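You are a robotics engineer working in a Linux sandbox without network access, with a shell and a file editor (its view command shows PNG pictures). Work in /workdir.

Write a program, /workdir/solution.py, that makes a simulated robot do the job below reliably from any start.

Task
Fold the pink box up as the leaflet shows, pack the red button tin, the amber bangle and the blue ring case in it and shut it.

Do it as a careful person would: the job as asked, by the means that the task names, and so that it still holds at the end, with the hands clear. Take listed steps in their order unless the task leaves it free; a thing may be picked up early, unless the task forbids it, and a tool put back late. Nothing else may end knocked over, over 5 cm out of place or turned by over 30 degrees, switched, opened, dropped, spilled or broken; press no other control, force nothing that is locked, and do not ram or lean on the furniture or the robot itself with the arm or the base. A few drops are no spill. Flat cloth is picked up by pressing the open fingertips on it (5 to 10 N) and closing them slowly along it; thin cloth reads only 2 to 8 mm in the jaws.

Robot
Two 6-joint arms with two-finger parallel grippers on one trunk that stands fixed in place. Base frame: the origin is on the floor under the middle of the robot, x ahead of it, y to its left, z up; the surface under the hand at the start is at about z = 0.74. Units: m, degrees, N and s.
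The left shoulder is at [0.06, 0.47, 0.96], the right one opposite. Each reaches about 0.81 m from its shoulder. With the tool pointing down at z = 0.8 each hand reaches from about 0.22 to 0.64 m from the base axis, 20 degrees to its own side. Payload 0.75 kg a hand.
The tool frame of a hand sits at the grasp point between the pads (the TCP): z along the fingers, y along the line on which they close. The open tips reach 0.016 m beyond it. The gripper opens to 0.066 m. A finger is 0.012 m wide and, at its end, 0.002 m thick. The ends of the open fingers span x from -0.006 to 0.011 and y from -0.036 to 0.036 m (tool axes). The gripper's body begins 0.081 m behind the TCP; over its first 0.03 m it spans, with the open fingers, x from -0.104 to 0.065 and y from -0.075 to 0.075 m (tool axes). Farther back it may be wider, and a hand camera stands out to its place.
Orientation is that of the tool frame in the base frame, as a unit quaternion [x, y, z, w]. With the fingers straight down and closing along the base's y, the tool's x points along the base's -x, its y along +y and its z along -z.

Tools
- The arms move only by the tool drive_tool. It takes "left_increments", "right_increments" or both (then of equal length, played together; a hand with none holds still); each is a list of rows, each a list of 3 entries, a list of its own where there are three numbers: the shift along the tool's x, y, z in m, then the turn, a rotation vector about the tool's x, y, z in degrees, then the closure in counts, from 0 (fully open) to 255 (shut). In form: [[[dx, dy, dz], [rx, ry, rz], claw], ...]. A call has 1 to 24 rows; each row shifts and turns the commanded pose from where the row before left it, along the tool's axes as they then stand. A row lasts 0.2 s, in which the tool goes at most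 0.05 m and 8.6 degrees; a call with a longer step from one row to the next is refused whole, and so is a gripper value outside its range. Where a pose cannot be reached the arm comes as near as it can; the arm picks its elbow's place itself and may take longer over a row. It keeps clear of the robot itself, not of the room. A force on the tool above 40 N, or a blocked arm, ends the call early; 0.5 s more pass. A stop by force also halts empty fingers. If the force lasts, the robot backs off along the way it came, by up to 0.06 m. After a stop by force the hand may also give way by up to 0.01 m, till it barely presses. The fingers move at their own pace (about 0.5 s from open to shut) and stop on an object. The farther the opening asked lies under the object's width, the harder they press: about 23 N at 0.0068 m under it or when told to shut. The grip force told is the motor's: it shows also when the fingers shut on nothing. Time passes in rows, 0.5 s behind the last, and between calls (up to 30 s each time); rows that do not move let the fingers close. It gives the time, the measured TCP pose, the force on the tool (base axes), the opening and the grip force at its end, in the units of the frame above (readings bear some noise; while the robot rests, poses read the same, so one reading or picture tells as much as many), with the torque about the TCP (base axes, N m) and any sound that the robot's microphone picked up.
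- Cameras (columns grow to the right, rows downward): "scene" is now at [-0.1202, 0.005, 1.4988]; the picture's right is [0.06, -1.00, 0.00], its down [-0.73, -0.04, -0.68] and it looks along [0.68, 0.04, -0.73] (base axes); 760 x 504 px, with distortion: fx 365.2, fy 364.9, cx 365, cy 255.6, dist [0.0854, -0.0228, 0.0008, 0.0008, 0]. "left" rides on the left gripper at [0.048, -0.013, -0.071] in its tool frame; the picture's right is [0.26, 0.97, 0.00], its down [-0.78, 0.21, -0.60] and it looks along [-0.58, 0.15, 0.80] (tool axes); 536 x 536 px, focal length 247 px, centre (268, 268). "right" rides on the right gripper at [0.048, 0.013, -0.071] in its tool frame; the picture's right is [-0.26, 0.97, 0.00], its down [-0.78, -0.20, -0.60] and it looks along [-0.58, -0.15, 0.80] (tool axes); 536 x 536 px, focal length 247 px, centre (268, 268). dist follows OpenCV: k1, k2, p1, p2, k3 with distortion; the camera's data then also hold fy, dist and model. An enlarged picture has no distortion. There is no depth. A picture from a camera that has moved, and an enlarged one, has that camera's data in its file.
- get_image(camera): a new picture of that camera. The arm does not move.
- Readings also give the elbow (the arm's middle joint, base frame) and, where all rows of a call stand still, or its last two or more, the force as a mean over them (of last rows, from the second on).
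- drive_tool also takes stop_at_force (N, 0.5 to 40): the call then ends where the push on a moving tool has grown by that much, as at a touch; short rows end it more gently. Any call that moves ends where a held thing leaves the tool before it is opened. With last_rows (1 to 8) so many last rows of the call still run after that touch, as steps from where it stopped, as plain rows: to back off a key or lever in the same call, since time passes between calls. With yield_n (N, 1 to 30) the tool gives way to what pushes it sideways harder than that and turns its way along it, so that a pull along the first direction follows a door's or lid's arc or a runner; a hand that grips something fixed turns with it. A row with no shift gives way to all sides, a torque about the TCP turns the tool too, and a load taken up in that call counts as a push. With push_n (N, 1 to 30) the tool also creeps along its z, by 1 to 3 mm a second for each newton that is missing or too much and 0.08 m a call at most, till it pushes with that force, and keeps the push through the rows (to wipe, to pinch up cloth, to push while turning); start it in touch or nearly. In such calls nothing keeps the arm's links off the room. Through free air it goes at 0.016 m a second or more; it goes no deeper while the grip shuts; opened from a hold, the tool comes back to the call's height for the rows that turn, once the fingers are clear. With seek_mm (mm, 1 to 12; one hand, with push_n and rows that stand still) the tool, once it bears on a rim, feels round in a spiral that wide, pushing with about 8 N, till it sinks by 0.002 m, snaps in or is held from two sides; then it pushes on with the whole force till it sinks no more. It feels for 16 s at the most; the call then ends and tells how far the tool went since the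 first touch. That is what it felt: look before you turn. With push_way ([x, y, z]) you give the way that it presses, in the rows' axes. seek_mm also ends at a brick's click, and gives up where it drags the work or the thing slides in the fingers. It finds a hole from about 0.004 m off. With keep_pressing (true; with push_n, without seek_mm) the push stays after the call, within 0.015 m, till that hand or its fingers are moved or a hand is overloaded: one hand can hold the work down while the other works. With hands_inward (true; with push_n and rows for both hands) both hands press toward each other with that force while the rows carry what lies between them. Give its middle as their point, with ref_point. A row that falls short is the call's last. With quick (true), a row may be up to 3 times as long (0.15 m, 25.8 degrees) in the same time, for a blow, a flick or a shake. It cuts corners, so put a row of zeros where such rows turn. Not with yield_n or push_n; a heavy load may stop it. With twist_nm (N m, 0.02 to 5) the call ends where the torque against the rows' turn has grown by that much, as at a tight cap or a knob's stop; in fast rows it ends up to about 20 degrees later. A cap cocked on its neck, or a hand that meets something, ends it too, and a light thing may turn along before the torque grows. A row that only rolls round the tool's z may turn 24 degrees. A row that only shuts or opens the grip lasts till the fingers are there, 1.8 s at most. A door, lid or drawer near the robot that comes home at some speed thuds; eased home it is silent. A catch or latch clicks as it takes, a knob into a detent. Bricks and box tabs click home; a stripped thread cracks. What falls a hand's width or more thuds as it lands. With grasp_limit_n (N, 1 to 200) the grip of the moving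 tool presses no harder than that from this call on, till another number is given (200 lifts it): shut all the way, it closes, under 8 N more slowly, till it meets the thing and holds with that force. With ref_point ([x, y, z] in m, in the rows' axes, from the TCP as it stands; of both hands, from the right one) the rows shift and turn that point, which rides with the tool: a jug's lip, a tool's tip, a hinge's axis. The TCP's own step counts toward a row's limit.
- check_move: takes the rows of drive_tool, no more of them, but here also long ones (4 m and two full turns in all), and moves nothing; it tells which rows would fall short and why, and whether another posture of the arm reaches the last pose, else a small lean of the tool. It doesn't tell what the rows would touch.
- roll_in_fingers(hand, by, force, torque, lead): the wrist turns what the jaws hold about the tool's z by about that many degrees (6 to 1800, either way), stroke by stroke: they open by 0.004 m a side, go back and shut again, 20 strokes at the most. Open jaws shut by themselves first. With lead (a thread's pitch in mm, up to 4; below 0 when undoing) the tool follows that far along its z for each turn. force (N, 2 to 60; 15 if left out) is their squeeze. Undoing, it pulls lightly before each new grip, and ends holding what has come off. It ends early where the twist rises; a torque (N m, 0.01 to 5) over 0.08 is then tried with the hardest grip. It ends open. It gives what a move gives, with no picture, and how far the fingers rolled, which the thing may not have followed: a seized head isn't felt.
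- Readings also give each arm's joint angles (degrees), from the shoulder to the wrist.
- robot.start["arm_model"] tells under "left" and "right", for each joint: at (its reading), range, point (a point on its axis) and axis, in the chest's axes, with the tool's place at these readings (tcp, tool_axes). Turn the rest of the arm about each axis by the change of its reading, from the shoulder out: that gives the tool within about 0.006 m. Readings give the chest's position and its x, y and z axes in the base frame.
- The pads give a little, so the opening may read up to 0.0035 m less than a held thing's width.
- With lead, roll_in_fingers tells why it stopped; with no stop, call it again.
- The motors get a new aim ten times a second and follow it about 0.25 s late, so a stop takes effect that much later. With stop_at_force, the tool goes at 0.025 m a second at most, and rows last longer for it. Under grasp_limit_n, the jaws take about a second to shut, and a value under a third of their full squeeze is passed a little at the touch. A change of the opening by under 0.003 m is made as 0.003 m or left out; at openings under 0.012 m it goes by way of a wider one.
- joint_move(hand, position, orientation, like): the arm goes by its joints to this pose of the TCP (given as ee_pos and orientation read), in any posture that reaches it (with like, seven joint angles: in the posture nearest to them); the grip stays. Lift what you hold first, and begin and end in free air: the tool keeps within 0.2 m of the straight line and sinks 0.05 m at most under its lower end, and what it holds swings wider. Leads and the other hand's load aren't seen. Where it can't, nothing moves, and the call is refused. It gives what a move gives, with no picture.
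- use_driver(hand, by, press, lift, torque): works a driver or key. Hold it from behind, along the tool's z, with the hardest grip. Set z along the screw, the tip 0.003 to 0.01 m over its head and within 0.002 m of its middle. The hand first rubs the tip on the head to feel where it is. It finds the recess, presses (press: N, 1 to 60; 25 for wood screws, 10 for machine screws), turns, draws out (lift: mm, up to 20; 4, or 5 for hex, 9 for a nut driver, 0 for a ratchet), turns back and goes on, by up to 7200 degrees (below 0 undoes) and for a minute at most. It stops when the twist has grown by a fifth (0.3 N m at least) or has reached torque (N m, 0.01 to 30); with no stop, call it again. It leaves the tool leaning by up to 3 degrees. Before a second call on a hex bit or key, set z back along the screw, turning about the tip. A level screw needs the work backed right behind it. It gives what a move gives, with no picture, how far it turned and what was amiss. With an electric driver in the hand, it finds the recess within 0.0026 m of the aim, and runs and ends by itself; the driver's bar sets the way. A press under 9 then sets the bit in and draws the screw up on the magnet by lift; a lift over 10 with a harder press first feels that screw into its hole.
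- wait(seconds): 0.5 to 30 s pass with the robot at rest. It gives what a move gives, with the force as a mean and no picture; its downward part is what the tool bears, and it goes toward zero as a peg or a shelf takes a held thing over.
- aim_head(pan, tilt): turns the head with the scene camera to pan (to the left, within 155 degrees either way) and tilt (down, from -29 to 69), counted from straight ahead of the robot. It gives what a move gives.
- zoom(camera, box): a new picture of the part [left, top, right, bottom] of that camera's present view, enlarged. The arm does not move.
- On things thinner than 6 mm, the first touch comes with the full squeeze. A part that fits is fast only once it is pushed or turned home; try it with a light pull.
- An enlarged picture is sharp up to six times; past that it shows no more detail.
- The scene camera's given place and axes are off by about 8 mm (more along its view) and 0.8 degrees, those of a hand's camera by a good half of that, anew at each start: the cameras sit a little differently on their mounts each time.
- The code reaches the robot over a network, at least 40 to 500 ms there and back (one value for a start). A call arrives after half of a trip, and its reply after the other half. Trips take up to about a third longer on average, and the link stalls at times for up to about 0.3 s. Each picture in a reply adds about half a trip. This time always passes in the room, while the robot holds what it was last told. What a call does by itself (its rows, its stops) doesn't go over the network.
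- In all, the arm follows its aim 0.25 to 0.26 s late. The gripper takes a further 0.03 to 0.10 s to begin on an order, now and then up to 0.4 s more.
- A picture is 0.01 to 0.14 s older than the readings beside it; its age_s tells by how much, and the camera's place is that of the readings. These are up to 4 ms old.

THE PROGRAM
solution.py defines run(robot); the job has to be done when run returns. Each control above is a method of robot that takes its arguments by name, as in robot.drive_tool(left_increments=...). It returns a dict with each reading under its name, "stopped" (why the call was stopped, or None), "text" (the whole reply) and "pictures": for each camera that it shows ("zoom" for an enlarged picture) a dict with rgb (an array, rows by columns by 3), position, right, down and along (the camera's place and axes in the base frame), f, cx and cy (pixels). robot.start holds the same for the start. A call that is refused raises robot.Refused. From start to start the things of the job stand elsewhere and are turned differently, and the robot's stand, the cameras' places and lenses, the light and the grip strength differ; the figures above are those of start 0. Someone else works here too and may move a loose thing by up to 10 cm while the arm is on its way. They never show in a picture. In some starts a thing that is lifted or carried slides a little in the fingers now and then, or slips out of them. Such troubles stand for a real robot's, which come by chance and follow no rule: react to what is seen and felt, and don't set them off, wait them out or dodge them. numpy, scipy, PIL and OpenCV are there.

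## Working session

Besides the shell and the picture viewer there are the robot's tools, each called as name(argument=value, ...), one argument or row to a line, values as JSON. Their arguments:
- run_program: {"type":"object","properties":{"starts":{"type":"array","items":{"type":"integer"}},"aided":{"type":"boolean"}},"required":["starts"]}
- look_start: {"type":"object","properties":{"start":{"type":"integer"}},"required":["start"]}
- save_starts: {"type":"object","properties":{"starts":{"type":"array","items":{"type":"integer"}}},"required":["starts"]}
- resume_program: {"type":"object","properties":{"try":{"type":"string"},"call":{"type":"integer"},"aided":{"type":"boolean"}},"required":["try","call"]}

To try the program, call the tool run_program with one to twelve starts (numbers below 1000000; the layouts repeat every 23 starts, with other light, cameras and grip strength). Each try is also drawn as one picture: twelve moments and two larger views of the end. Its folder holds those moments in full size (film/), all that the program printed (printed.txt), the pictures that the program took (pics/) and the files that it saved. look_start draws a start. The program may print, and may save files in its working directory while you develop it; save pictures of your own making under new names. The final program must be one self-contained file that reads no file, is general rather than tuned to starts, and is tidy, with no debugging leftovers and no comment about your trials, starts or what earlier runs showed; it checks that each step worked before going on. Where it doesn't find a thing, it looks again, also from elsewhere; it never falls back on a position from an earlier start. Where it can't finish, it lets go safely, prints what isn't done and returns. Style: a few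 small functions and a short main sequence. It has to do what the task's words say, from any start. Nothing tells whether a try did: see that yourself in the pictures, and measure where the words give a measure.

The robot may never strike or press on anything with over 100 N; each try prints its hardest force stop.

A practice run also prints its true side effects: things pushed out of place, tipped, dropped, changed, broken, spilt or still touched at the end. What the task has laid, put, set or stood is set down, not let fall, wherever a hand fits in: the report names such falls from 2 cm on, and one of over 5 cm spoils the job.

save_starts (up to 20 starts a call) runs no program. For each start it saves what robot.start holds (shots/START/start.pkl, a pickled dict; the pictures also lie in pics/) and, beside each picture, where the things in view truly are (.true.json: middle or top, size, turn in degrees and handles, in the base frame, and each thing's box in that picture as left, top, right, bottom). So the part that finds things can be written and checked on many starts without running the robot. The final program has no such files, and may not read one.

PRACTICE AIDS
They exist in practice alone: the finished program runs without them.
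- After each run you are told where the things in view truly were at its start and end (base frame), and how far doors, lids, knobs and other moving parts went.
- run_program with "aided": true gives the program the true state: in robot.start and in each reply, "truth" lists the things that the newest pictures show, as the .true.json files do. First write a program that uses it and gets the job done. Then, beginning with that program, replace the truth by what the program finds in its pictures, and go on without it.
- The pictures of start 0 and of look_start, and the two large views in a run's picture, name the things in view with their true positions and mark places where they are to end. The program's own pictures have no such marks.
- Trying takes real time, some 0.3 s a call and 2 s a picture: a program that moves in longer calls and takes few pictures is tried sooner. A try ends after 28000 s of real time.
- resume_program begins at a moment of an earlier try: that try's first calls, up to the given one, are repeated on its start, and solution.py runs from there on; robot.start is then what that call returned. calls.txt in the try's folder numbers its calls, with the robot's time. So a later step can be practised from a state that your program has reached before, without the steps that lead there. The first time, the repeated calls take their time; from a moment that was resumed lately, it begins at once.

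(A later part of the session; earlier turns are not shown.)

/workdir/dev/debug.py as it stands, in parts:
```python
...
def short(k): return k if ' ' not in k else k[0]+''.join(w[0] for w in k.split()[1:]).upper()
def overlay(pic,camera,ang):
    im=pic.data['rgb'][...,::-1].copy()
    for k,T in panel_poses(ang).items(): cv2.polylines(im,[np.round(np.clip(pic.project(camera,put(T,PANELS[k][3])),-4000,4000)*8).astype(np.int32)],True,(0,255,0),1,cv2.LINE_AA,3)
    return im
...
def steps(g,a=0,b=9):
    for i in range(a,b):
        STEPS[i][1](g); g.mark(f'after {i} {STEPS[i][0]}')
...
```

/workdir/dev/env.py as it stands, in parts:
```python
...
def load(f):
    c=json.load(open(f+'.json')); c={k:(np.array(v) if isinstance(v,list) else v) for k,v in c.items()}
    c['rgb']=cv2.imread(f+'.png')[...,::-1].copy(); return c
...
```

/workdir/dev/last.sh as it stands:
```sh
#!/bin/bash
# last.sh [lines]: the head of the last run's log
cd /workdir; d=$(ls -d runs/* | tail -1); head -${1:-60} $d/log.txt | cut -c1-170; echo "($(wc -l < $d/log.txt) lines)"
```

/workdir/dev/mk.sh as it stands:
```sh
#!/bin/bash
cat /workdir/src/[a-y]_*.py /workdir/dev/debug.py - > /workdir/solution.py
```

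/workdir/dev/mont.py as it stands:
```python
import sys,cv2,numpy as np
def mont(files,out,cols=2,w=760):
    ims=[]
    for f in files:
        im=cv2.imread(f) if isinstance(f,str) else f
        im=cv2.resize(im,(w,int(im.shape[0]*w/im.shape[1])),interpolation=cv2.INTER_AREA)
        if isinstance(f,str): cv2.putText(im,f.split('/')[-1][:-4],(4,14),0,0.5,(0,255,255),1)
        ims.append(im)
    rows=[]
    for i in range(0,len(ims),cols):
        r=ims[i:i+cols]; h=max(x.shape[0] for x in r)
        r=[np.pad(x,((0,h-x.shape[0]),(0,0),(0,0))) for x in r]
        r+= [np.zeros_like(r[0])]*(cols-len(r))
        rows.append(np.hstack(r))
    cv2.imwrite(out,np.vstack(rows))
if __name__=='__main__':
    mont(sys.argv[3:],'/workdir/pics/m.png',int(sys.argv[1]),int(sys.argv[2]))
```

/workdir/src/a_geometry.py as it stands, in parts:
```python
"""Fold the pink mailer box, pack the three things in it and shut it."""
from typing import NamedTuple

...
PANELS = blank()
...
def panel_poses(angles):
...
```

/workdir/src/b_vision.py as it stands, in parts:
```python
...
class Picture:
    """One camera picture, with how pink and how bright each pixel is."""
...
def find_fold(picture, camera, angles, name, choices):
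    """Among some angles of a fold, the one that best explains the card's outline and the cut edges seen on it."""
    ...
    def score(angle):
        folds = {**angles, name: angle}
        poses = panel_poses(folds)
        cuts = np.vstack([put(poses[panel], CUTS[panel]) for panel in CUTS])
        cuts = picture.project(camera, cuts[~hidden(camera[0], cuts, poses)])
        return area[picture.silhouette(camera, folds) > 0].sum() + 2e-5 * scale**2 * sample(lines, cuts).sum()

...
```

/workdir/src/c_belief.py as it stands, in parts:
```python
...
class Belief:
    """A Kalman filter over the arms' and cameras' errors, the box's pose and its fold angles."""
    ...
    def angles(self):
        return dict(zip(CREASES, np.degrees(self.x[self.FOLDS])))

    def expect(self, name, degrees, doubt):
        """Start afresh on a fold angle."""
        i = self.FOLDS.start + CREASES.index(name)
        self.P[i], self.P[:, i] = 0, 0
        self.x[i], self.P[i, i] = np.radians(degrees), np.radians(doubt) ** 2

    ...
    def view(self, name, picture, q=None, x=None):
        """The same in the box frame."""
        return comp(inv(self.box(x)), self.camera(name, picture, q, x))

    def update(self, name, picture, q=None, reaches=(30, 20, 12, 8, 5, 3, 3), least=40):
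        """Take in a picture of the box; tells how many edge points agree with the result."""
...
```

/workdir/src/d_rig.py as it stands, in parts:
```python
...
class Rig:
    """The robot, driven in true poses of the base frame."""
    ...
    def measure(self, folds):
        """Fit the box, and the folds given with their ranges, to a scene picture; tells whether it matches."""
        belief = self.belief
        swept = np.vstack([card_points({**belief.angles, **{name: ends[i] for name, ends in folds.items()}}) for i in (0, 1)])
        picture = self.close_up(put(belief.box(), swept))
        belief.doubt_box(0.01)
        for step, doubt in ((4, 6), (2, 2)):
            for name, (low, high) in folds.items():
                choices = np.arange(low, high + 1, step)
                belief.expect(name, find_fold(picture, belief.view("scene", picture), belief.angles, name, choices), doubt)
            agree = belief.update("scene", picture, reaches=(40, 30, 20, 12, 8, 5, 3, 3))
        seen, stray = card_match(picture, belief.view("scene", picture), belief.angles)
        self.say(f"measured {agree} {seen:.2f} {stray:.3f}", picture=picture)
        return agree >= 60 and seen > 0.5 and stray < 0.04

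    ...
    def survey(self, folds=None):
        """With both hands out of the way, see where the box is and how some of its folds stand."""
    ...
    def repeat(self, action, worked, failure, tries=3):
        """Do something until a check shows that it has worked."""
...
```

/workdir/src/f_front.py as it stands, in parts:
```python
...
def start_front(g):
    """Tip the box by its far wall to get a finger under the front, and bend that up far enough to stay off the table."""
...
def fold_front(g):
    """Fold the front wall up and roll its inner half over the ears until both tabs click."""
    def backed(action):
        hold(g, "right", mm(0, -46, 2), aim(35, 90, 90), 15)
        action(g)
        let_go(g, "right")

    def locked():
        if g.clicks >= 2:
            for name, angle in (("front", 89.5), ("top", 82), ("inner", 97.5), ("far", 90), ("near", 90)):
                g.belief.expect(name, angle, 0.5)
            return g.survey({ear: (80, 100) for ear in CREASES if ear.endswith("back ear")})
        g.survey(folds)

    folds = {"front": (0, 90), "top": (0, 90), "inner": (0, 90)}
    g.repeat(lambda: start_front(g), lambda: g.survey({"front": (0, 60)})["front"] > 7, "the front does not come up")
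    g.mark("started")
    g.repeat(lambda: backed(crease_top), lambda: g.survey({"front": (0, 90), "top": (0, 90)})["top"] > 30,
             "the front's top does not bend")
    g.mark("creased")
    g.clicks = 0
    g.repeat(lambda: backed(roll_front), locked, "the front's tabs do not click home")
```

```bash
cd /workdir && dev/last.sh 200 | grep -v felt | head -70
```

```text
135  b-2.4 x2 r [-129.8  -22.2   -0.8] F[ 5.  4. 28.] op64/11  box[11 -3  1]-0 
136  b10.0 x4 r [-129.2  -23.1   12.6] F[ 0.  1. 22.] op63/11 near=14 box[10 -3  1]-0 
137  b21.0 x4 r [-125.1  -22.6   22.6] F[-3.  1. 23.] op61/11 near=27 box[10 -3  1]-0 
138  b30.0 x-2 r [-120.6  -22.1   30.6] F[-5. -2. 27.] op60/6 near=36 box[10 -3  1]-0 
139  b38.0 x-3 r [-115.1  -21.8   37.1] F[-5. -2. 18.] op57/7 near=46 box[10 -3  1]-0 
140  b46.0 x-6 r [-111.   -21.6   40.9] F[-7. -3. 20.] op53/6 near=52 box[11 -3  1]-0 
141 held     box[11 -2  1]1 
146 measured 386 0.99 0.000 <near 28/26> at[ 403 -150    0] near=26 box[ 3 -2  1]-1 
158 measured 388 0.99 0.000  at[ 395 -148    0]  box[ 3 -1  1]0 
163  b1.8 x6 r [-134.2  -25.6    2.8] F[ 5.  6. 18.] op54/1  box[ 2 -2  1]0 
164  b10.0 x7 r [-132.7  -27.2   10. ] F[-0.  1. 24.] op51/6 near=35 box[ 0 -2  1]0 
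165  b21.0 x3 r [-129.5  -26.7   18.6] F[-3.  0. 29.] op50/7 near=47 box[ 0 -2  1]0 
166  b30.0 x-1 r [-125.2  -26.3   25.3] F[-3. -1. 24.] op49/6 near=57 box[ 0 -2  1]0 
167  b38.0 x-4 r [-119.9  -26.2   31. ] F[-3. -2. 20.] op47/6 near=67 box[ 0 -2  1]0 
168  b46.0 x-7 r [-115.3  -25.7   34.9] F[-6. -3. 20.] op45/6 near=75 box[ 0 -2  1]0 
169 held     box[ 0 -2  1]0 
174 measured 393 0.99 0.000 <near 43/42> at[ 392 -148    0] near=42 box[ 4 -2  1]-0 
179  b1.8 x7 r [-125.8  -26.     3.4] F[ 6.  3. 16.] op54/2  box[ 2 -3  1]-0 
180 wiped x7 r [-118.9  -27.    11.7] F[ 1.  1. 25.] op47/0 near=60 box[ 1 -3  1]-0 
181 wiped x0 r [-99.5 -26.2  15.6] F[-7. -2. 28.] op30/0 near=95 box[ 1 -3  1]-0 
182 wiped x-5 r [-82.5 -25.2  11.7] F[-4. -1. 22.] op13/0 near=126 box[ 1 -3  1]1 
183 wiped x-1 r [-83.7 -25.1  12.9] F[-6. -2. 12.] op14/0  box[ 1 -3  1]1 
184 held     box[ 1 -3  1]1 
189 measured 400 0.98 0.000 <near 74/74> at[ 391 -149    1] near=74 box[ 2 -2  1]-1 
== mark walls call 189 t 429.4
192 hold    l [ 57.6 167.2   0.8] F[-1.  0. 13.] op0/18  box[ 2 -2  1]-1 
195 gripped r [ -95.4 -109.2   36.1] F[1. 1. 2.] op4/14 near=78 box[ 2 -2  2]-1 1
197 turned  r [-68.2 -42.6  37.1] F[ 2.  2. -1.] op2/12 near=90 nBE=149 box[ 2 -2  1]-1 
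205 gripped r [-94.4 108.5  35.4] F[2. 3. 5.] op3/14 near=82 nBE=86 box[ 2 -2  2]-1 
207 turned  r [-68.4  40.7  36.9] F[ 2.  1. -2.] op2/14 nFE=149 near=90 box[ 2 -2  2]-1 
216 measured 410 0.98 0.000 <nBE 86/86> <nFE 88/85> <near 76/74> at[ 390 -149    1] nFE=85 near=74 box[ 3 -2  2]-1 
225 measured 373 0.96 0.000  at[ 336 -148    0]  box[ 3 -2  1]0 
227 hold    l [-60.4 169.2   0.9] F[-1.  5. 17.] op0/18  box[ 3 -1  1]0 
231 gripped r [  94.5 -107.5   36.5] F[-3. -3.  5.] op2/14 far=84 box[ 4 -1  2]0 
233 turned  r [ 67.1 -40.4  36.8] F[-1. -1.  0.] op2/12 far=91 fBE=150 box[ 3 -2  2]0 
240 gripped r [ 88.8 109.1  33.1] F[-0.  1.  5.] op2/14 far=87 fBE=85 box[ 5 -1  3]0 1
242 turned  r [67.7 42.7 37.8] F[-3. -3.  1.] op2/13 front=-4.0 fFE=150 far=90 box[ 2 -2  4]-1 
251 measured 368 0.96 0.000 <fBE 86/85> <fFE 92/85> <far 81/81> at[ 336 -149    0] fFE=85 far=81 box[ 2 -2  2]-1 
== mark after 4 the ears call 251 t 610.3
== mark end call 251 t 610.3
(45 lines)
```

```bash
cd /workdir && cp runs/069_start0/state_251.pkl dev/state.pkl && dev/mk.sh <<'E'
def main(g):
    steps(g,5,9)
E
```

```text
(no output)
```

resume_program(
  try="069_start0",
  call=251,
  aided=true,
)

```text
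start 0: the program ran to its end; ended at 862 s after 84 calls; force stops 0; side effects: none; picture: runs/070_start0/film.png
truly, at the start (base frame, m): pink box middle [0.363, -0.201, 0.741], turned -179.0 degrees; red button tin middle [0.335, 0.09, 0.749], turned -156.0 degrees; pink box inside top [0.363, -0.202, 0.742], turned -179.0 degrees; amber bangle middle [0.491, 0.152, 0.749], turned -136.0 degrees; blue ring case middle [0.355, 0.227, 0.752], turned 24.0 degrees; pink box front wall middle [0.362, -0.099, 0.741], turned to -0.0 degrees (shut 90.0, open 0.0); pink box wall top middle [0.361, -0.069, 0.741], turned to -0.0 degrees (shut 90.0, open 0.0); pink box right front ear middle [0.249, -0.1, 0.741], turned to -0.0 degrees (shut 90.0, open 0.0); pink box inner wall middle [0.361, -0.041, 0.741], turned to -0.0 degrees (shut 90.0, open 0.0); pink box right side middle [0.251, -0.202, 0.741], turned to -0.0 degrees (shut 90.0, open 0.0); pink box left front ear middle [0.474, -0.097, 0.741], turned to -0.0 degrees (shut 90.0, open 0.0); pink box left side middle [0.476, -0.199, 0.741], turned to -0.0 degrees (shut 90.0, open 0.0); pink box back wall middle [0.365, -0.303, 0.741], turned to -0.0 degrees (shut 90.0, open 0.0); pink box right back ear middle [0.253, -0.304, 0.741], turned to 0.0 degrees (shut 90.0, open 0.0); pink box left back ear middle [0.477, -0.3, 0.741], turned to 0.0 degrees (shut 90.0, open 0.0); pink box lid middle [0.366, -0.4, 0.741], turned to 0.0 degrees (shut 90.0, open 0.0)
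truly, at the end (base frame, m): pink box middle [0.33, -0.114, 0.741], turned 180.0 degrees; red button tin middle [0.523, 0.292, 0.749], turned -156.0 degrees; pink box inside top [0.33, -0.115, 0.743], turned 180.0 degrees; amber bangle middle [0.481, 0.193, 0.749], turned -140.0 degrees; blue ring case middle [0.355, 0.227, 0.752], turned 24.0 degrees; small folded orange t-shirt middle [0.34, 0.385, 0.771], turned -89.0 degrees; small folded blue t-shirt middle [0.343, 0.389, 0.75], turned -91.0 degrees; pink box lid flap middle [0.329, -0.407, 0.741], turned to 0.1 degrees (shut 90.0, open 0.0); pink box right lid wing middle [0.227, -0.316, 0.741], turned to 0.4 degrees (shut 90.0, open 0.0); pink box lid middle [0.329, -0.313, 0.741], turned to -0.0 degrees (shut 90.0, open 0.0); pink box left lid wing middle [0.432, -0.317, 0.741], turned to 0.1 degrees (shut 90.0, open 0.0); pink box right back ear middle [0.263, -0.188, 0.775], turned to 85.8 degrees (shut 90.0, open 0.0); pink box back wall middle [0.329, -0.216, 0.741], turned to -0.0 degrees (shut 90.0, open 0.0); pink box left back ear middle [0.392, -0.189, 0.772], turned to 85.0 degrees (shut 90.0, open 0.0); pink box inner wall middle [0.33, 0.026, 0.78], turned to 5.4 degrees (shut 90.0, open 0.0); pink box right side middle [0.236, -0.114, 0.767], turned to 73.3 degrees (shut 90.0, open 0.0)
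truly, parts that move: pink box front wall turns from 90 (shut) to 0 (open) degrees: -0 at the start, -4 to 81.7 on the way, 10.9 at the end; pink box wall top turns from 90 (shut) to 0 (open) degrees: -0 at the start, -0.2 to 88.1 on the way, 50.4 at the end; pink box right front ear turns from 90 (shut) to 0 (open) degrees: -0 at the start, -2 to 149.4 on the way, 86.8 at the end; pink box inner wall turns from 90 (shut) to 0 (open) degrees: -0 at the start, -0.2 to 16.7 on the way, 5.4 at the end; pink box right side turns from 90 (shut) to 0 (open) degrees: -0 at the start, -0 to 126.4 on the way, 73.3 at the end; pink box left front ear turns from 90 (shut) to 0 (open) degrees: -0 at the start, -2.2 to 150 on the way, 87.8 at the end; pink box left side turns from 90 (shut) to 0 (open) degrees: -0 at the start, -0 to 90.6 on the way, 80.1 at the end; pink box back wall turns from 90 (shut) to 0 (open) degrees: -0 at the start, -1.5 to 0.6 on the way, -0 at the end
```

```bash
cd /workdir && dev/last.sh 300 | grep -v "felt\| b[0-9-]" | head -90
```

```text
257 tipped  r [91.   1.2 55.7] F[ 0.  0. -3.] op2/14 far=83 box[ 9  1 15]-1 6
261 fork    l [ 56.  172.3   4.2] F[-1.  1.  1.] op40/0  box[10  2 18]-1 7
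263 fork    l [ 57.5 144.8  59.1] F[-0.  1. -2.] op40/0 front=33 top=9.0 inner=8.1 far=88 box[ 5 -3  1]-1 
265 fork    l [ 55.1 167.5  14.1] F[0. 0. 0.] op40/0 front=17 box[ 5 -3  1]-1 
266 fork    l [ 54.9 214.3  60.5] F[ 2. -2. -2.] op40/0  box[ 5 -3  1]-1 
272 measured 337 0.94 0.000 <front 18/16> at[ 325 -113   -1] far=81 box[ 2 -2  1]-0 
== mark started call 272 t 664.4
274 hold    r [ -2.  -50.3   0.5] F[-4. -2. 15.] op0/18  box[ 2 -2  1]-0 
279 fork    l [ 3.  82.3 89.9] F[-3.  6. -1.] op40/1 front=81 top=5.6 nFE=87 inner=4.7 fFE=88 box[ 3 -2  1]-0 
281 fork    l [ 0.3 93.7 55.2] F[ 3. -3. -1.] op44/0 front=51 box[ 3 -2  1]-0 
282 fork    l [  2.1 108.   25.1] F[ 3. -6.  1.] op39/2 front=35 top=10 inner=9 box[ 3 -2  1]-0 
283 fork    l [  2.  116.7   1.1] F[ 1. -0.  8.] op35/3 top=45 inner=16 box[ 3 -2  1]-0 
284 fork    l [  1.8 118.8   1.1] F[-3.  5. 14.] op21/1 top=58 box[ 3 -2  1]-0 
285 fork    l [  2.1 118.8   1.3] F[-5. 10. 15.] op12/0 top=83 box[ 3 -2  1]-0 
287 fork    l [  2.2 118.8   1.4] F[ 1. -1.  4.] op49/0 top=48 inner=5.4 box[ 3 -2  1]-0 
288 fork    l [  1.7  98.  100.8] F[ 1. -1. -2.] op66/0 front=11 box[ 3 -2  1]-0 
293 measured 277 0.93 0.008 <front 46/11> <top 2/48> at[ 326 -113    0]  box[ 2 -2  1]-1 
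295 hold    r [  0.3 -50.7   0.2] F[-2. -1. 15.] op0/18  box[ 2 -1  1]-1 
300 fork    l [ 1.  79.  90.1] F[-2.  5.  1.] op40/0 front=21 box[ 2 -1  1]0 
302 fork    l [ 0.2 94.4 55. ] F[ 2. -5. -2.] op44/0 front=16 top=46 box[ 2 -1  1]0 
303 fork    l [ -0.  107.7  21.1] F[ 2. -3. -2.] op40/0 top=36 inner=3.3 box[ 2 -1  1]0 
304 fork    l [ -1.  120.2   1.1] F[-4.  5. 12.] op33/0  box[ 2 -1  1]0 
305 fork    l [ -0.9 120.3   1.2] F[-5.  8. 16.] op19/0  box[ 2 -1  1]0 
306 fork    l [ -0.9 119.7   1.4] F[-7. 12. 17.] op13/0 top=16 box[ 2 -1  1]0 
308 fork    l [  0.6 117.1   1.3] F[ 1. -1.  5.] op49/0 top=4.5 box[ 3 -2  1]0 
309 fork    l [  1.4  96.8 101.4] F[ 1. -1. -2.] op66/0 front=11 top=16 box[ 3 -2  1]0 
314 measured 339 0.94 0.000 <front 13/11> <top 15/16> at[ 326 -113    0]  box[ 3 -1  1]0 
316 hold    r [ -0.5 -49.5   0.5] F[-2. -2. 15.] op0/18  box[ 3 -1  1]0 
321 fork    l [ 3.8 80.6 89.8] F[-4.  7.  0.] op40/0 front=64 top=42 inner=7.3 box[ 3 -1  1]0 
323 fork    l [ 1.5 94.4 55.4] F[ 3. -5. -1.] op44/1 front=32 top=30 box[ 3 -1  1]0 
324 fork    l [  2.1 108.2  20.8] F[ 3. -5. -2.] op40/0 front=27 top=26 box[ 3 -1  1]0 
325 fork    l [  1.7 116.6   1.1] F[-1.  0. 11.] op35/1 top=52 inner=10 box[ 3 -1  1]0 
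326 fork    l [  1.7 117.4   0.9] F[-1.  1. 11.] op20/1 top=64 inner=12 box[ 3 -1  1]0 
327 fork    l [  1.6 117.6   1.4] F[-6. 10. 16.] op12/0 top=88 box[ 4 -1  1]0 
329 fork    l [  1.7 117.5   1.5] F[ 2. -2.  4.] op49/0 top=50 inner=5.4 box[ 4 -1  1]0 
330 fork    l [  0.7  95.8 102. ] F[ 1. -1. -2.] op66/0 front=11 box[ 4 -1  1]0 
335 measured 285 0.93 0.004 <front 37/11> <top 20/50> at[ 327 -112    0]  box[ 3 -2  1]0 
un
    try: main(g)
         ~~~~^^^
  File "solution.py", line 1527, in main
    steps(g,5,9)
    ~~~~~^^^^^^^
  File "solution.py", line 1520, in steps
    STEPS[i][1](g); g.mark(f'after {i} {STEPS[i][0]}')
    ~~~~~~~~~~~^^^
  File "solution.py", line 1199, in fold_front
    g.repeat(lambda: backed(crease_top), lambda: g.survey({"front": (0, 90), "top": (0, 90)})["top"] > 30,
    ~~~~~~~~^^^^^^^^^^^^^^^^^^^^^^^^^^^^^^^^^^^^^^^^^^^^^^^^^^^^^^^^^^^^^^^^^^^^^^^^^^^^^^^^^^^^^^^^^^^^^^
             "the front's top does not bend")
             ^^^^^^^^^^^^^^^^^^^^^^^^^^^^^^^^
  File "solution.py", line 821, in repeat
    raise Trouble(failure)
<run_path>.Trouble: the front's top does not bend

== mark end call 335 t 861.1
(56 lines)
```

```bash
cd /workdir && cat src/b_vision.py; cat dev/env.py
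```

```text
# ---------------------------------------------------------------- pictures


class Picture:
    """One camera picture, with how pink and how bright each pixel is."""

    def __init__(self, data):
        self.data = data
        self.pose = (np.array(data["position"], float),
                     frame(data["along"], np.array(data["down"], float)))
        self.rgb = cv2.GaussianBlur(data["rgb"].astype(np.float32), (0, 0), 0.9)
        r, g, b = cv2.split(self.rgb)
        self.light = (r + g + b) / 3
        self.pink = np.where((r > g) & (b > 0.8 * g), (r + b - 2 * g) / (self.light + 12), 0).astype(np.float32)

    def colours(self):
        """Hue, saturation and brightness, with the table's grey taken as white."""
        top, low = self.rgb.max(2), self.rgb.min(2)
        grey = (top - low < 0.2 * top) & (self.pink < 0.12) & (top > 0.5 * np.percentile(top, 90))
        return cv2.split(cv2.cvtColor(self.rgb / np.median(self.rgb[grey], 0), cv2.COLOR_RGB2HSV))

    def table_point(self, camera, pixel, height):
        c = self.data
        ray = camera[1] @ [(pixel[0] + 0.5 - c["cx"]) / c["f"], (pixel[1] + 0.5 - c["cy"]) / c["f"], 1]
        return camera[0] + ray * (TABLE + height - camera[0][2]) / min(ray[2], -0.01)

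    def project(self, camera, points):
        c, d = self.data, (points - camera[0]) @ camera[1]
        x, y = (d[..., i] / np.maximum(d[..., 2], 0.01) for i in (0, 1))
        if c.get("dist") is not None:
            k1, k2, p1, p2, k3 = c["dist"]
            r2 = np.minimum(x * x + y * y, 2.5)
            g = 1 + k1 * r2 + k2 * r2**2 + k3 * r2**3
            x, y = x * g + 2 * p1 * x * y + p2 * (r2 + 2 * x * x), y * g + p1 * (r2 + 2 * y * y) + 2 * p2 * x * y
        return np.stack([c["f"] * x + c["cx"] - 0.5, c.get("fy", c["f"]) * y + c["cy"] - 0.5], -1)

    def silhouette(self, camera, angles):
        mask = np.zeros(self.light.shape, np.uint8)
        for name, pose in panel_poses(angles).items():
            outline = put(pose, PANELS[name][3])
            if ((outline - camera[0]) @ camera[1][:, 2]).max() > 0.01:
                corners = np.clip(self.project(camera, outline), -8000, 8000)
                cv2.fillPoly(mask, [np.round(corners * 4).astype(np.int32)], 1, shift=2)
        return mask

    def levels(self, mask):
        """How pink the card and its surroundings are, and the light below which a pixel is the robot."""
        card = (mask > 0) & (self.pink > 0.2)
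        if card.sum() < 200:
            return 0.35, 0.0, 50.0
        light = np.median(self.light[card])
        rest = (mask == 0) & (self.light > 0.45 * light) & (self.pink < 0.2)
        return np.median(self.pink[card]), np.median(self.pink[rest]) if rest.any() else 0.0, 0.36 * light


def sample(image, pixels):
    p = pixels.astype(np.float32).reshape(len(pixels), -1, 2)
    return cv2.remap(image, p[..., 0], p[..., 1], cv2.INTER_LINEAR).reshape(pixels.shape[:-1])


def card_edges(picture, camera, angles, reach):
    """For each panel: its rim points on the silhouette, the card's edge seen next to them and the normals."""
    mask = picture.silhouette(camera, angles)
    card, rest, dark = picture.levels(mask)
    level, steps, found = (card + rest) / 2, np.arange(-reach - 5.0, reach + 6), {}
    for name, pose in panel_poses(angles).items():
        points, ways = RIMS[name]
        face = np.sign((camera[0] - put(pose, points[0])) @ pose[1][:, 2])
        points = points + 0.0009 * face * Z
        p = picture.project(camera, put(pose, points))
        d = picture.project(camera, put(pose, points + 1e-4 * ways)) - p
        n = face * np.stack([-d[:, 1], d[:, 0]], 1) / (np.linalg.norm(d, axis=1, keepdims=True) + 1e-12)
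        ok = (p > 3).all(1) & (p < np.array(mask.shape[::-1]) - 4).all(1)
        ok &= (put(pose, points) - camera[0]) @ camera[1][:, 2] > 0.02
        ok &= ~sample(mask, p[:, None] + np.array([3, 6, 10])[:, None] * n[:, None]).any(1)
        if not ok.any():
            continue
        points, p, n = points[ok], p[ok], n[ok]
        lines = p[:, None] + steps[:, None] * n[:, None]
        pink, light, i = sample(picture.pink, lines), sample(picture.light, lines), np.arange(5, len(steps) - 6)
        on = pink > level
        edge = on[:, i - 4] & on[:, i - 2] & on[:, i] & ~on[:, i + 1] & ~on[:, i + 3] & ~on[:, i + 5]
        edge &= (light[:, i - 3] > dark) & (light[:, i + 5] > dark) & (pink[:, i - 3] < card + 0.35)
        rows = np.flatnonzero(edge.any(1))
        if len(rows):
            j = i[np.where(edge[rows], abs(steps[i] + 0.5), 1e9).argmin(1)]
            shift = steps[j] + (pink[rows, j] - level) / (pink[rows, j] - pink[rows, j + 1])
            found[name] = points[rows], p[rows] + shift[:, None] * n[rows], n[rows]
    return found


def fit_card(picture, camera, angles, covariance, reaches):
    """Fit the camera's pose in the box frame and the fold angles: their change, its covariance, the points that agree."""
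    prior, y = np.linalg.inv(covariance), np.zeros(len(covariance))

    def state(y):
        return nudge(camera, y), {name: angles[name] + np.degrees(a) for name, a in zip(CREASES, y[6:])}

    def misfit(y):
        at, folds = state(y)
        poses = panel_poses(folds)
        return np.concatenate([[]] + [((picture.project(at, put(poses[name], points)) - seen) * n).sum(1)
                                      for name, (points, seen, n) in found.items()])

    for reach in reaches:
        found, spread = card_edges(picture, *state(y), reach), max(0.5, reach / 4)
        e = misfit(y)
        J = np.stack([(misfit(y + d) - e) / 1e-5 for d in 1e-5 * np.eye(len(y))], 1)
        for _ in range(3):
            weight = 1 / (1 + (e / spread) ** 2) / (3 * spread) ** 2
            information = J.T @ (J * weight[:, None]) + prior
            y = y - np.linalg.solve(information, J.T @ (weight * e) + prior @ y)
            e = misfit(y)
    return y, np.linalg.inv(information), int((abs(e) < 1.5).sum())


CELL = 0.004
PLAN = np.stack(np.meshgrid(np.arange(0.1, 0.9, CELL), np.arange(-0.7, 0.7, CELL), [TABLE], indexing="ij"), -1)[:, :, 0]


def find_card(picture, camera, angles, near):
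    """Search the table for the outline of the box: its (x, y, yaw)."""
    evidence = np.where(picture.pink > 0.17, 1.0, np.where(picture.light > 0.55 * np.median(picture.light), -1, 0))
    seen, eye, found = sample(evidence, picture.project(camera, PLAN)), camera[0], []
    for yaw in np.radians(np.arange(-180, 180, 3)):
        shape = np.zeros((171, 171))
        for name, pose in panel_poses(angles).items():
            rays = put(comp(standing([*near, yaw]), pose), PANELS[name][3]) - eye
            cells = (eye[:2] + rays[:, :2] * (TABLE - eye[2]) / rays[:, 2:] - near) / CELL + 85
            cv2.fillPoly(shape, [np.round(cells[:, ::-1]).astype(np.int32)], 1)
        score = cv2.filter2D(seen, -1, shape, borderType=cv2.BORDER_CONSTANT)
        found.append((score.max(), *PLAN[np.unravel_index(score.argmax(), score.shape)][:2], yaw))
    return np.array(max(found)[1:])


def find_fold(picture, camera, angles, name, choices):
    """Among some angles of a fold, the one that best explains the card's outline and the cut edges seen on it."""
    card, rest, dark = picture.levels(picture.silhouette(camera, angles))
    scale = picture.data["f"] / np.linalg.norm(camera[0])
    pink = np.clip((picture.pink - rest) / (card - rest), 0, 1).astype(np.float32)
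    size = 2 * int(0.002 * scale) + 3
    filled = cv2.morphologyEx(pink, cv2.MORPH_CLOSE, np.ones((size, size)))
    robot = cv2.morphologyEx((picture.light < dark) * (pink < 0.9) * 1.0, cv2.MORPH_OPEN, np.ones((size, size)))
    area, lines = (2 * filled - 1) * (1 - robot), cv2.GaussianBlur(filled - pink, (0, 0), 0.0007 * scale)

    def score(angle):
        folds = {**angles, name: angle}
        poses = panel_poses(folds)
        cuts = np.vstack([put(poses[panel], CUTS[panel]) for panel in CUTS])
        cuts = picture.project(camera, cuts[~hidden(camera[0], cuts, poses)])
        return area[picture.silhouette(camera, folds) > 0].sum() + 2e-5 * scale**2 * sample(lines, cuts).sum()

    return max(choices, key=score)


def card_match(picture, camera, angles):
    """The share of the card that is seen where it should be, and the share of what is seen that strays beyond."""
    mask = picture.silhouette(camera, angles)
    card, rest, dark = picture.levels(mask)
    pink = (picture.pink > (card + rest) / 2) & (picture.light > dark)
    patches = cv2.connectedComponents(cv2.erode(pink.astype(np.uint8), np.ones((3, 3))))[1]
    joined = np.isin(patches, patches[mask > 0]) & (patches > 0)
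    strays = joined & (cv2.dilate(mask, np.ones((9, 9))) == 0)
    return (pink & (mask > 0)).sum() / max(mask.sum(), 1), strays.sum() / max(joined.sum(), 1)


def find_thing(picture, camera, thing):
    """Where a thing stands, as (x, y, yaw, height), from the outline of its colour; None if no outline fits it."""
    def misfit(x):
        corners = picture.project(camera, put(standing(x), thing.corners) + x[3] * Z)
        return np.r_[((corners @ ways).max(0) + x[4] - seen) * pixel, x[3] / 3, x[4] * pixel / 2, x[2] / 1e5] * 1000

    hue, colour, light = picture.colours()
    mask = ((hue - thing.hues[0]) % 360 < thing.hues[1] - thing.hues[0]) & (colour > 0.27) & (light > 0.22)
    mask = cv2.medianBlur(mask.astype(np.uint8), 3)
    ways, fits = np.array([rot(Z, a)[:2, 0] for a in range(0, 360, 10)]).T, []
    patches = cv2.connectedComponents(cv2.dilate(mask, np.ones((9, 9))))[1] * mask
    for patch in np.flatnonzero(np.bincount(patches.ravel())[1:] > 40) + 1:
        hull = cv2.convexHull(np.argwhere(patches.T == patch).astype(np.int32))[:, 0]
        middle = picture.table_point(camera, hull.mean(0), 0.01)
        pixel, seen = (middle - camera[0]) @ camera[1][:, 2] / picture.data["f"], (hull @ ways).max(0)
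        if 0.0008 < cv2.contourArea(hull) * pixel**2 < 0.006:
            fits += [least_squares(misfit, [*middle[:2], yaw, 0, 0], loss="soft_l1", x_scale=mm(1, 1, 50, 1, 1000))
                     for yaw in (0, 0.5, 1)]
    best = min(fits, key=lambda fit: fit.cost, default=None)
    return best.x[:4] if best and best.cost < 60 else None


def finger_edges(picture, camera, reach):
    """The open fingers' outline in a hand camera: rows of two corners and a pixel seen between them."""
    rows, steps = [], np.arange(-reach - 3.0, reach + 4)
    for corners in (finger(1), finger(-1)):
        p = picture.project(camera, corners)
        hull = cv2.convexHull(p.astype(np.float32), returnPoints=False)[:, 0]
        for a, b in zip(hull, np.roll(hull, -1)):
            length = np.linalg.norm(p[b] - p[a])
            if min(a, b) > 3 or length < 8:
                continue
            d = (p[b] - p[a]) / length
            n = np.array([d[1], -d[0]]) * np.sign((p[a] - p.mean(0)) @ [d[1], -d[0]])
            starts = p[a] + np.arange(3, length - 2, 3)[:, None] * d
            for start, v in zip(starts, sample(picture.light, starts[:, None] + steps[:, None] * n)):
                j = ((v[2:] - v[:-2]) / (v[2:] + v[:-2] + 20))[2:-2].argmax() + 3
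                if v[j + 3] > 1.6 * v[j - 3] + 10:
                    at = np.interp((v[j - 3] + v[j + 3]) / 2, np.maximum.accumulate(v[j - 3:j + 4]), steps[j - 3:j + 4])
                    rows.append((*corners[a], *corners[b], *(start + at * n)))
    return np.array(rows).reshape(-1, 8)


def find_mount(picture, told):
    """Where a hand camera really sits on its tool, from the open fingers that it sees."""
    def misfit(x):
        a = picture.project(nudge(told, x), edges[:, :3])
        d, seen = picture.project(nudge(told, x), edges[:, 3:6]) - a, edges[:, 6:] - a
        e = (d[:, 0] * seen[:, 1] - d[:, 1] * seen[:, 0]) / np.linalg.norm(d, axis=1) / max(reach / 4, 0.5)
        return np.r_[np.sign(e) * np.sqrt(np.log1p(e**2)) / 2, x / mm(3, 3, 7, 4, 4, 4)]

    x = np.zeros(6)
    for reach in (30, 20, 12, 8, 5, 3):
        edges = finger_edges(picture, nudge(told, x), reach)
        x = least_squares(misfit, x, x_scale=0.001, max_nfev=8).x
    return nudge(told, x)


import os,json,sys,glob;os.chdir('/tmp')
for f in sorted(glob.glob('/workdir/src/[a-y]_*.py'))+['/workdir/dev/debug.py']: exec(compile(open(f).read(),f,'exec'))
os.chdir('/workdir'); sys.path.insert(0,'/workdir/dev')
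from mont import mont
def load(f):
    c=json.load(open(f+'.json')); c={k:(np.array(v) if isinstance(v,list) else v) for k,v in c.items()}
    c['rgb']=cv2.imread(f+'.png')[...,::-1].copy(); return c
def body(op=OPEN):
    def box(x0,x1,y0,y1,b0,b1):
        g=np.stack(np.meshgrid(np.linspace(x0,x1,int((x1-x0)/6)+2),np.linspace(y0,y1,int((y1-y0)/6)+2),np.linspace(b0,b1,int((b1-b0)/6)+2)),-1).reshape(-1,3); g[:,2]=16-g[:,2]; return g/1000
    P={'rail':box(-35,35,-77,77,90,140),'cube':box(30,66,-20,20,68,100),'d405':box(-118,-35,-25,25,120,180),'wrist':box(-35,35,-35,35,140,250)}
    P['fing']=np.vstack([finger(s,op,l)[4:] for s in(1,-1) for l in np.arange(0.001,0.075,0.004)])
    return P
def gap(A,B,oa=0,ob=0):
    from scipy.spatial import cKDTree
    a,b=body(oa),body(ob); r=min((cKDTree(put(A,p)).query(put(B,q))[0].min(),k,l) for k,p in a.items() for l,q in b.items()); return round(r[0]*1000),r[1],r[2]
def cardgap(A,ang,op=0,skip=()):
    from scipy.spatial import cKDTree
    out={}
    for k,T in panel_poses(ang).items():
        if k in skip: continue
        o=PANELS[k][3]; c=o.mean(0); t=cKDTree(put(T,np.vstack([c+(RIMS[k][0]-c)*f for f in np.linspace(0.05,1,12)])))
        for l,q in body(op).items():
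            d=t.query(put(A,q))[0].min()*1000
            if d<8: out[short(k)+':'+l]=round(d)
    return out
```

View /workdir/runs/070_start0/fit_293.jpg

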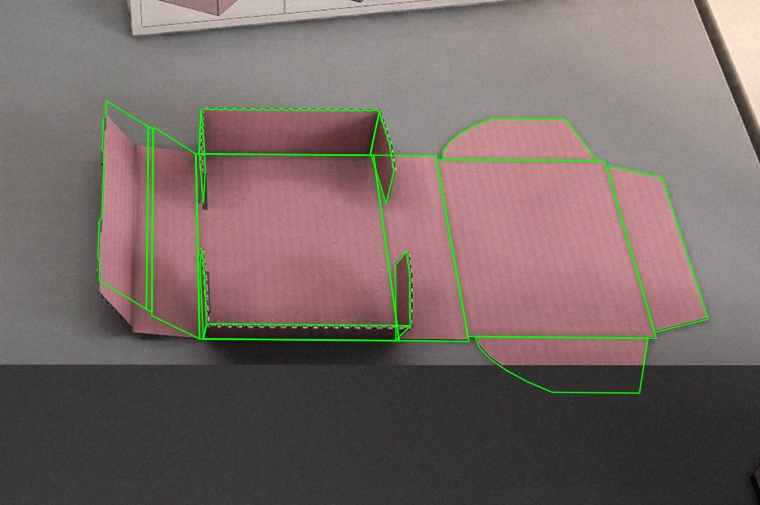

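```bash
cd /workdir && python3 - <<'E'
s=open('src/b_vision.py').read()
s=s.replace('''def find_fold(picture, camera, angles, name, choices):
    """Among some angles of a fold, the one that best explains the card's outline and the cut edges seen on it."""''','''def find_folds(picture, camera, angles, choices):
    """Among some angles of some folds, those that best explain the card's outline and the cut edges seen on it."""''')
s=s.replace('''    def score(angle):
        folds = {**angles, name: angle}
        poses = panel_poses(folds)''','''    def score(choice):
        folds = {**angles, **choice}
        poses = panel_poses(folds)''')
s=s.replace("    return max(choices, key=score)\n","    return max((dict(zip(choices, values)) for values in product(*choices.values())), key=score)\n")
open('src/b_vision.py','w').write(s)
s=open('src/a_geometry.py').read()
s=s.replace("from typing import NamedTuple","from itertools import product\nfrom typing import NamedTuple")
open('src/a_geometry.py','w').write(s)
s=open('src/d_rig.py').read()
s=s.replace('''        for step, doubt in ((4, 6), (2, 2)):
            for name, (low, high) in folds.items():
                choices = np.arange(low, high + 1, step)
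                belief.expect(name, find_fold(picture, belief.view("scene", picture), belief.angles, name, choices), doubt)
''','''        for step, doubt, joint in ((6, 6, True), (2, 2, False)):
            for name in folds:
                choices = {fold: np.arange(folds[fold][0], folds[fold][1] + 1, step)
                           for fold in folds if fold == name or joint and fold == PANELS[name][0]}
                for fold, angle in find_folds(picture, belief.view("scene", picture), belief.angles, choices).items():
                    belief.expect(fold, angle, doubt)
''')
open('src/d_rig.py','w').write(s)
E
cat > dev/refit.py <<'E'
exec(open('/workdir/dev/env.py').read())
import pickle,time
for f in sys.argv[1:]:
    data,before,folds,truth=pickle.load(open(f,'rb'))
    if not folds: continue
    pic=Picture(dict(data,rgb=cv2.imdecode(data['rgb'],1)))
    g=Rig.__new__(Rig); g.belief=Belief(); g.belief.__dict__.update(before); g.close_up=lambda p:pic
    t=time.time(); ok=g.measure(folds)
    print(f[5:],ok,' '.join(f"<{short(k)} {g.belief.angles[k]:.0f}/{truth.get(k,-99):.0f}>" for k in folds),f'{time.time()-t:.1f}s')
    cv2.imwrite('pics/refit.png',overlay(pic,g.belief.view('scene',pic),g.belief.angles))
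E
python3 dev/refit.py runs/069_start0/fit_*.pkl runs/070_start0/fit_*.pkl
```

```text
069_start0/fit_146.pkl True <near 28/26> 0.5s
069_start0/fit_174.pkl True <near 43/42> 0.5s
069_start0/fit_189.pkl True <near 74/74> 0.5s
069_start0/fit_216.pkl True <nBE 84/86> <nFE 88/85> <near 76/74> 1.1s
069_start0/fit_251.pkl True <fBE 86/85> <fFE 92/85> <far 81/81> 1.2s
070_start0/fit_272.pkl True <front 18/16> 0.5s
070_start0/fit_293.pkl True <front 12/11> <top 53/48> 1.3s
070_start0/fit_314.pkl True <front 11/11> <top 18/16> 1.3s
070_start0/fit_335.pkl True <front 13/11> <top 54/50> 1.2s
```

```bash
cd /workdir && cp runs/070_start0/state_272.pkl dev/state.pkl && python3 - <<'E'
s=open('src/f_front.py').read()
s=s.replace('''    g.repeat(lambda: start_front(g), lambda: g.survey({"front": (0, 60)})["front"] > 7, "the front does not come up")
''','''    if g.belief.angles["front"] < 7:
        g.repeat(lambda: start_front(g), lambda: g.survey({"front": (0, 60)})["front"] > 7, "the front does not come up")
''')
open('src/f_front.py','w').write(s)
E
dev/mk.sh <<'E'
def main(g):
    steps(g,5,9)
E
```

```text
(no output)
```

resume_program(
  try="070_start0",
  call=272,
  aided=true,
)

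```text
start 0: the program ran to its end; ended at 928 s after 117 calls; force stops 3, the hardest at 57 N; side effects: none; picture: runs/071_start0/film.png
truly, at the start (base frame, m): pink box middle [0.363, -0.201, 0.741], turned -179.0 degrees; red button tin middle [0.335, 0.09, 0.749], turned -156.0 degrees; pink box inside top [0.363, -0.202, 0.742], turned -179.0 degrees; amber bangle middle [0.491, 0.152, 0.749], turned -136.0 degrees; blue ring case middle [0.355, 0.227, 0.752], turned 24.0 degrees; pink box front wall middle [0.362, -0.099, 0.741], turned to -0.0 degrees (shut 90.0, open 0.0); pink box wall top middle [0.361, -0.069, 0.741], turned to -0.0 degrees (shut 90.0, open 0.0); pink box right front ear middle [0.249, -0.1, 0.741], turned to -0.0 degrees (shut 90.0, open 0.0); pink box inner wall middle [0.361, -0.041, 0.741], turned to -0.0 degrees (shut 90.0, open 0.0); pink box right side middle [0.251, -0.202, 0.741], turned to -0.0 degrees (shut 90.0, open 0.0); pink box left front ear middle [0.474, -0.097, 0.741], turned to -0.0 degrees (shut 90.0, open 0.0); pink box left side middle [0.476, -0.199, 0.741], turned to -0.0 degrees (shut 90.0, open 0.0); pink box back wall middle [0.365, -0.303, 0.741], turned to -0.0 degrees (shut 90.0, open 0.0); pink box right back ear middle [0.253, -0.304, 0.741], turned to 0.0 degrees (shut 90.0, open 0.0); pink box left back ear middle [0.477, -0.3, 0.741], turned to 0.0 degrees (shut 90.0, open 0.0); pink box lid middle [0.366, -0.4, 0.741], turned to 0.0 degrees (shut 90.0, open 0.0)
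truly, at the end (base frame, m): pink box middle [0.335, -0.118, 0.741], turned 180.0 degrees; red button tin middle [0.523, 0.292, 0.749], turned -156.0 degrees; pink box inside top [0.335, -0.119, 0.743], turned 180.0 degrees; amber bangle middle [0.481, 0.193, 0.749], turned -140.0 degrees; blue ring case middle [0.355, 0.227, 0.752], turned 24.0 degrees; small folded orange t-shirt middle [0.34, 0.385, 0.771], turned -89.0 degrees; small folded blue t-shirt middle [0.343, 0.389, 0.75], turned -91.0 degrees; pink box lid flap middle [0.334, -0.41, 0.741], turned to 0.1 degrees (shut 90.0, open 0.0); pink box right lid wing middle [0.232, -0.32, 0.741], turned to 0.4 degrees (shut 90.0, open 0.0); pink box lid middle [0.334, -0.317, 0.741], turned to 0.0 degrees (shut 90.0, open 0.0); pink box left lid wing middle [0.437, -0.321, 0.741], turned to 0.1 degrees (shut 90.0, open 0.0); pink box right back ear middle [0.269, -0.192, 0.774], turned to 85.8 degrees (shut 90.0, open 0.0); pink box back wall middle [0.335, -0.22, 0.741], turned to -0.0 degrees (shut 90.0, open 0.0); pink box left back ear middle [0.397, -0.193, 0.772], turned to 85.0 degrees (shut 90.0, open 0.0); pink box right side middle [0.241, -0.117, 0.767], turned to 74.0 degrees (shut 90.0, open 0.0); pink box left side middle [0.426, -0.118, 0.767], turned to 80.5 degrees (shut 90.0, open 0.0)
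truly, parts that move: pink box front wall turns from 90 (shut) to 0 (open) degrees: -0 at the start, -0.8 to 92.5 on the way, 52.6 at the end; pink box wall top turns from 90 (shut) to 0 (open) degrees: -0 at the start, -0 to 85.3 on the way, 43.7 at the end; pink box right front ear turns from 90 (shut) to 0 (open) degrees: -0 at the start, -0 to 129 on the way, 88 at the end; pink box inner wall turns from 90 (shut) to 0 (open) degrees: -0 at the start, -0 to 93.7 on the way, 53.5 at the end; pink box right side turns from 90 (shut) to 0 (open) degrees: -0 at the start, -0 to 91.9 on the way, 74 at the end; pink box left front ear turns from 90 (shut) to 0 (open) degrees: -0 at the start, -0 to 109.2 on the way, 86.8 at the end; pink box left side turns from 90 (shut) to 0 (open) degrees: -0 at the start, -0 to 90 on the way, 80.5 at the end; pink box back wall turns from 90 (shut) to 0 (open) degrees: -0 at the start, -0.2 to 0.3 on the way, -0 at the end
```

```bash
cd /workdir && dev/last.sh 300 | grep -v "felt\| b[0-9-]" | tail -n +10 | head -80
```

```text
288 fork    l [  0.3  97.9 101.2] F[ 1.  1. -1.] op66/0 front=11 box[ 3 -2  1]-0 
293 measured 339 0.94 0.000 <front 12/11> <top 53/49> at[ 325 -113    0]  box[ 3 -2  1]-1 
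== mark creased call 293 t 729.2
295 hold    r [  0.  -50.3   0.6] F[-0. -0. 12.] op0/17  box[ 3 -2  1]-1 
299 fork    l [ 5.4 93.9 64. ] F[-2.  4.  2.] op42/0 front=54 top=63 box[ 3 -2  1]-1 
300 fork    l [ 5.4 75.7 66.9] F[-3.  3.  1.] op42/0 front=69 box[ 3 -2  1]-1 
301 fork    l [ 5.7 59.4 67.7] F[-2.  4.  1.] op42/0 front=81 nFE=97 fFE=90 box[ 3 -2  1]-1 
302 fork    l [ 5.1 77.7 36.1] F[-2.  4.  2.] op42/0 front=90 nFE=110 near=75 fFE=102 box[ 3 -2  1]-1 
303 fork    l [ 5.6 76.2 35.1] F[-2.  5.  7.] op42/0 front=92 nFE=116 inner=12 near=78 fFE=107 box[ 3 -2  1]-1 
304 fork    l [ 5.9 77.3 36.2] F[-4. 12. 15.] op42/0 nFE=119 inner=18 near=80 box[ 3 -2  1]-1 
305 fork    l [ 6.6 76.  39.8] F[-7. 15. 20.] op38/0 top=62 nFE=121 inner=21 near=82 box[ 3 -2  1]-1 
306 fork    l [ 6.7 73.9 42.3] F[-8. 16. 23.] op35/0 inner=25 near=84 box[ 3 -2  1]-1 
307 fork    l [ 6.8 71.9 47.1] F[-6. 13. 26.] op30/10 top=58 inner=34 near=86 box[ 3 -3  1]-1 
308 fork    l [ 6.3 71.6 51.8] F[-4.  7. 25.] op29/18  box[ 4 -3  1]-1 
309 fork    l [ 6.5 71.7 51.8] F[-1.  1. 18.] op23/18 top=62 inner=30 box[ 4 -3  1]-1 
310 fork    l [ 6.5 71.9 51.9] F[-2.  2. 31.] op20/23 top=66 near=89 box[ 4 -3  1]-1 
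311 fork    l [ 6.4 72.1 52.2] F[-2.  2. 28.] op20/22 top=69 inner=28 near=90 box[ 4 -3  1]-1 
312 fork    l [ 6.4 72.1 52.2] F[-2.  4. 32.] op19/22 top=72 inner=26 box[ 4 -3  1]-1 
313 fork    l [ 6.3 71.7 52.7] F[-2.  5. 37.] op18/23 top=75 inner=24 box[ 4 -3  1]-1 
   STOP 314 stopped in row 2 (left hand): the force on the tool passed its limit at 54 N (the readings are from after the 
314 TROUBLE an arm met something front=88 top=78 nFE=121 inner=21 fFE=105 box[ 4 -3  1]-1 
325 measured 433 0.92 0.000 <front 52/52> <top 44/49> <inner 23/16> at[ 327 -115    0] front=52 top=49 nFE=88 inner=16 near=74 fFE=88 far=81 box[ 3 -2  1]-1 
327 hold    r [ -1.6 -49.    0.3] F[-3. -2. 21.] op0/18  box[ 3 -1  1]-1 
331 fork    l [ 1.6 94.7 64.8] F[-1.  2.  1.] op42/0 front=56 box[ 3 -1  1]0 
332 fork    l [ 2.  75.6 68.2] F[-2.  3.  2.] op42/0 front=72 box[ 3 -1  1]0 
333 fork    l [ 2.6 58.9 67. ] F[-2.  4.  2.] op42/0 front=84 top=52 nFE=98 fFE=90 box[ 3 -1  1]0 
334 fork    l [ 3.4 77.3 36.1] F[-2.  4.  2.] op42/0 front=90 nFE=108 fFE=100 box[ 3 -1  1]0 
335 fork    l [ 3.7 76.8 34.6] F[-2.  6.  7.] op42/1 nFE=114 inner=26 near=78 fFE=102 box[ 3 -1  1]0 
336 fork    l [ 4.6 77.2 35.8] F[-6. 12. 15.] op42/0 nFE=116 inner=32 near=81 box[ 3 -1  1]0 
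337 fork    l [ 4.7 78.6 36.9] F[-6. 16. 19.] op41/0 inner=38 near=83 box[ 4 -1  1]0 
338 fork    l [ 5.6 73.7 40.6] F[-6. 13. 20.] op36/0 inner=41 near=85 box[ 4 -2  1]0 
339 fork    l [ 5.7 72.7 45.5] F[-6. 10. 22.] op33/14 inner=44 box[ 4 -2  1]0 
340 fork    l [ 5.1 72.8 49.5] F[-2.  4. 23.] op32/16 inner=48 box[ 4 -2  1]0 
341 fork    l [ 5.2 73.2 49.2] F[ 0. -2. 15.] op28/17 top=52 box[ 4 -2  1]0 
342 fork    l [ 5.3 74.5 47. ] F[-1. -0. 25.] op22/23 top=31 nFE=108 inner=86 near=92 fFE=91 far=84 box[ 4 -2  1]0 
343 fork    l [ 5.4 73.6 47.5] F[-1.  1. 27.] op21/23 top=24 inner=94 box[ 4 -2  1]0 
344 fork    l [ 5.3 73.6 47.8] F[-1.  1. 30.] op21/23  box[ 4 -2  1]0 
345 fork    l [ 5.1 73.7 48.1] F[-1.  2. 36.] op21/23  box[ 4 -2  1]0 
   STOP 346 stopped in row 3 (left hand): the force on the tool passed its limit at 47 N (the readings are from after the 
346 TROUBLE an arm met something top=50 nFE=91 inner=81 near=86 far=86 box[ 4 -1  1]0 
357 measured 381 0.94 0.000 <front 53/52> <top 72/48> <inner 24/53> at[ 330 -115    0] front=52 top=48 nFE=86 inner=53 near=74 fFE=88 far=81 box[ 3 -2  1]0 
359 hold    r [  0.  -50.8   0.5] F[-4. -5. 20.] op0/18  box[ 3 -2  1]0 
363 fork    l [ 2.  94.  64.9] F[-1.  1.  1.] op42/0  box[ 3 -2  1]0 
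364 fork    l [ 1.8 75.3 68.4] F[-1.  3.  2.] op42/0  box[ 3 -2  1]0 
365 fork    l [ 4.5 60.9 65.6] F[-1.  3.  2.] op42/0 front=68 top=45 nFE=94 inner=50 box[ 3 -2  1]0 
366 fork    l [ 5.2 80.1 34.9] F[-3.  5.  3.] op42/0 front=83 top=40 nFE=109 inner=46 box[ 3 -2  1]0 
367 fork    l [ 5.7 77.  33.5] F[-1.  2.  6.] op42/1 front=88 nFE=118 near=77 fFE=97 box[ 3 -2  1]0 
368 fork    l [ 6.  75.4 33.9] F[-0.  2.  8.] op43/2 front=92 nFE=125 near=80 fFE=103 box[ 3 -2  1]0 
369 fork    l [ 6.  75.1 37.3] F[-3.  7. 15.] op40/2 inner=50 near=82 box[ 3 -2  1]0 
370 fork    l [ 6.  73.7 41.1] F[-5. 10. 18.] op37/1 inner=52 near=83 box[ 3 -2  1]0 
371 fork    l [ 6.  72.9 46.6] F[-6.  9. 23.] op34/14 inner=54 box[ 3 -2  1]0 
372 fork    l [ 5.9 72.9 51.3] F[-3.  6. 22.] op32/18 top=35 inner=61 box[ 3 -2  1]0 
373 fork    l [ 5.6 73.2 50.5] F[ 1. -1. 13.] op29/16 top=32 inner=65 box[ 3 -2  1]0 
374 fork    l [ 5.7 74.3 50. ] F[ 2. -5. 26.] op27/23 top=21 nFE=127 inner=81 near=90 fFE=97 box[ 3 -2  1]0 
375 fork    l [ 5.6 73.6 50.5] F[ 1. -2. 26.] op26/23 inner=82 near=92 box[ 3 -2  1]0 
376 fork    l [ 5.5 74.6 51.2] F[-0.  2. 32.] op26/23 nFE=127 box[ 3 -1  1]0 
377 fork    l [ 5.5 74.9 51.8] F[-2.  4. 38.] op26/23 nFE=125 box[ 3 -1  1]0 
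   STOP 378 stopped in row 3 (left hand): the force on the tool passed its limit at 57 N (the readings are from after the 
378 TROUBLE an arm met something front=87 top=43 nFE=123 inner=64 fFE=90 box[ 3 -1  1]0 
389 measured 381 0.94 0.000 <front 52/53> <top 50/44> <inner 47/54> at[ 332 -116    0] front=53 nFE=88 inner=54 near=74 fFE=87 far=80 box[ 3 -2  1]-0 
Traceback (most recent call last):
  File "solution.py", line 1527, in run
    try: main(g)
         ~~~~^^^
  File "solution.py", line 1531, in main
    steps(g,5,9)
    ~~~~~^^^^^^^
  File "solution.py", line 1524, in steps
    STEPS[i][1](g); g.mark(f'after {i} {STEPS[i][0]}')
    ~~~~~~~~~~~^^^
  File "solution.py", line 1207, in fold_front
    g.repeat(lambda: backed(roll_front), locked, "the front's tabs do not click home")
    ~~~~~~~~^^^^^^^^^^^^^^^^^^^^^^^^^^^^^^^^^^^^^^^^^^^^^^^^^^^^^^^^^^^^^^^^^^^^^^^^^^
  File "solution.py", line 824, in repeat
    raise Trouble(failure)
<run_path>.Trouble: the front's tabs do not click home

== mark end call 389 t 927.3
(87 lines)
```

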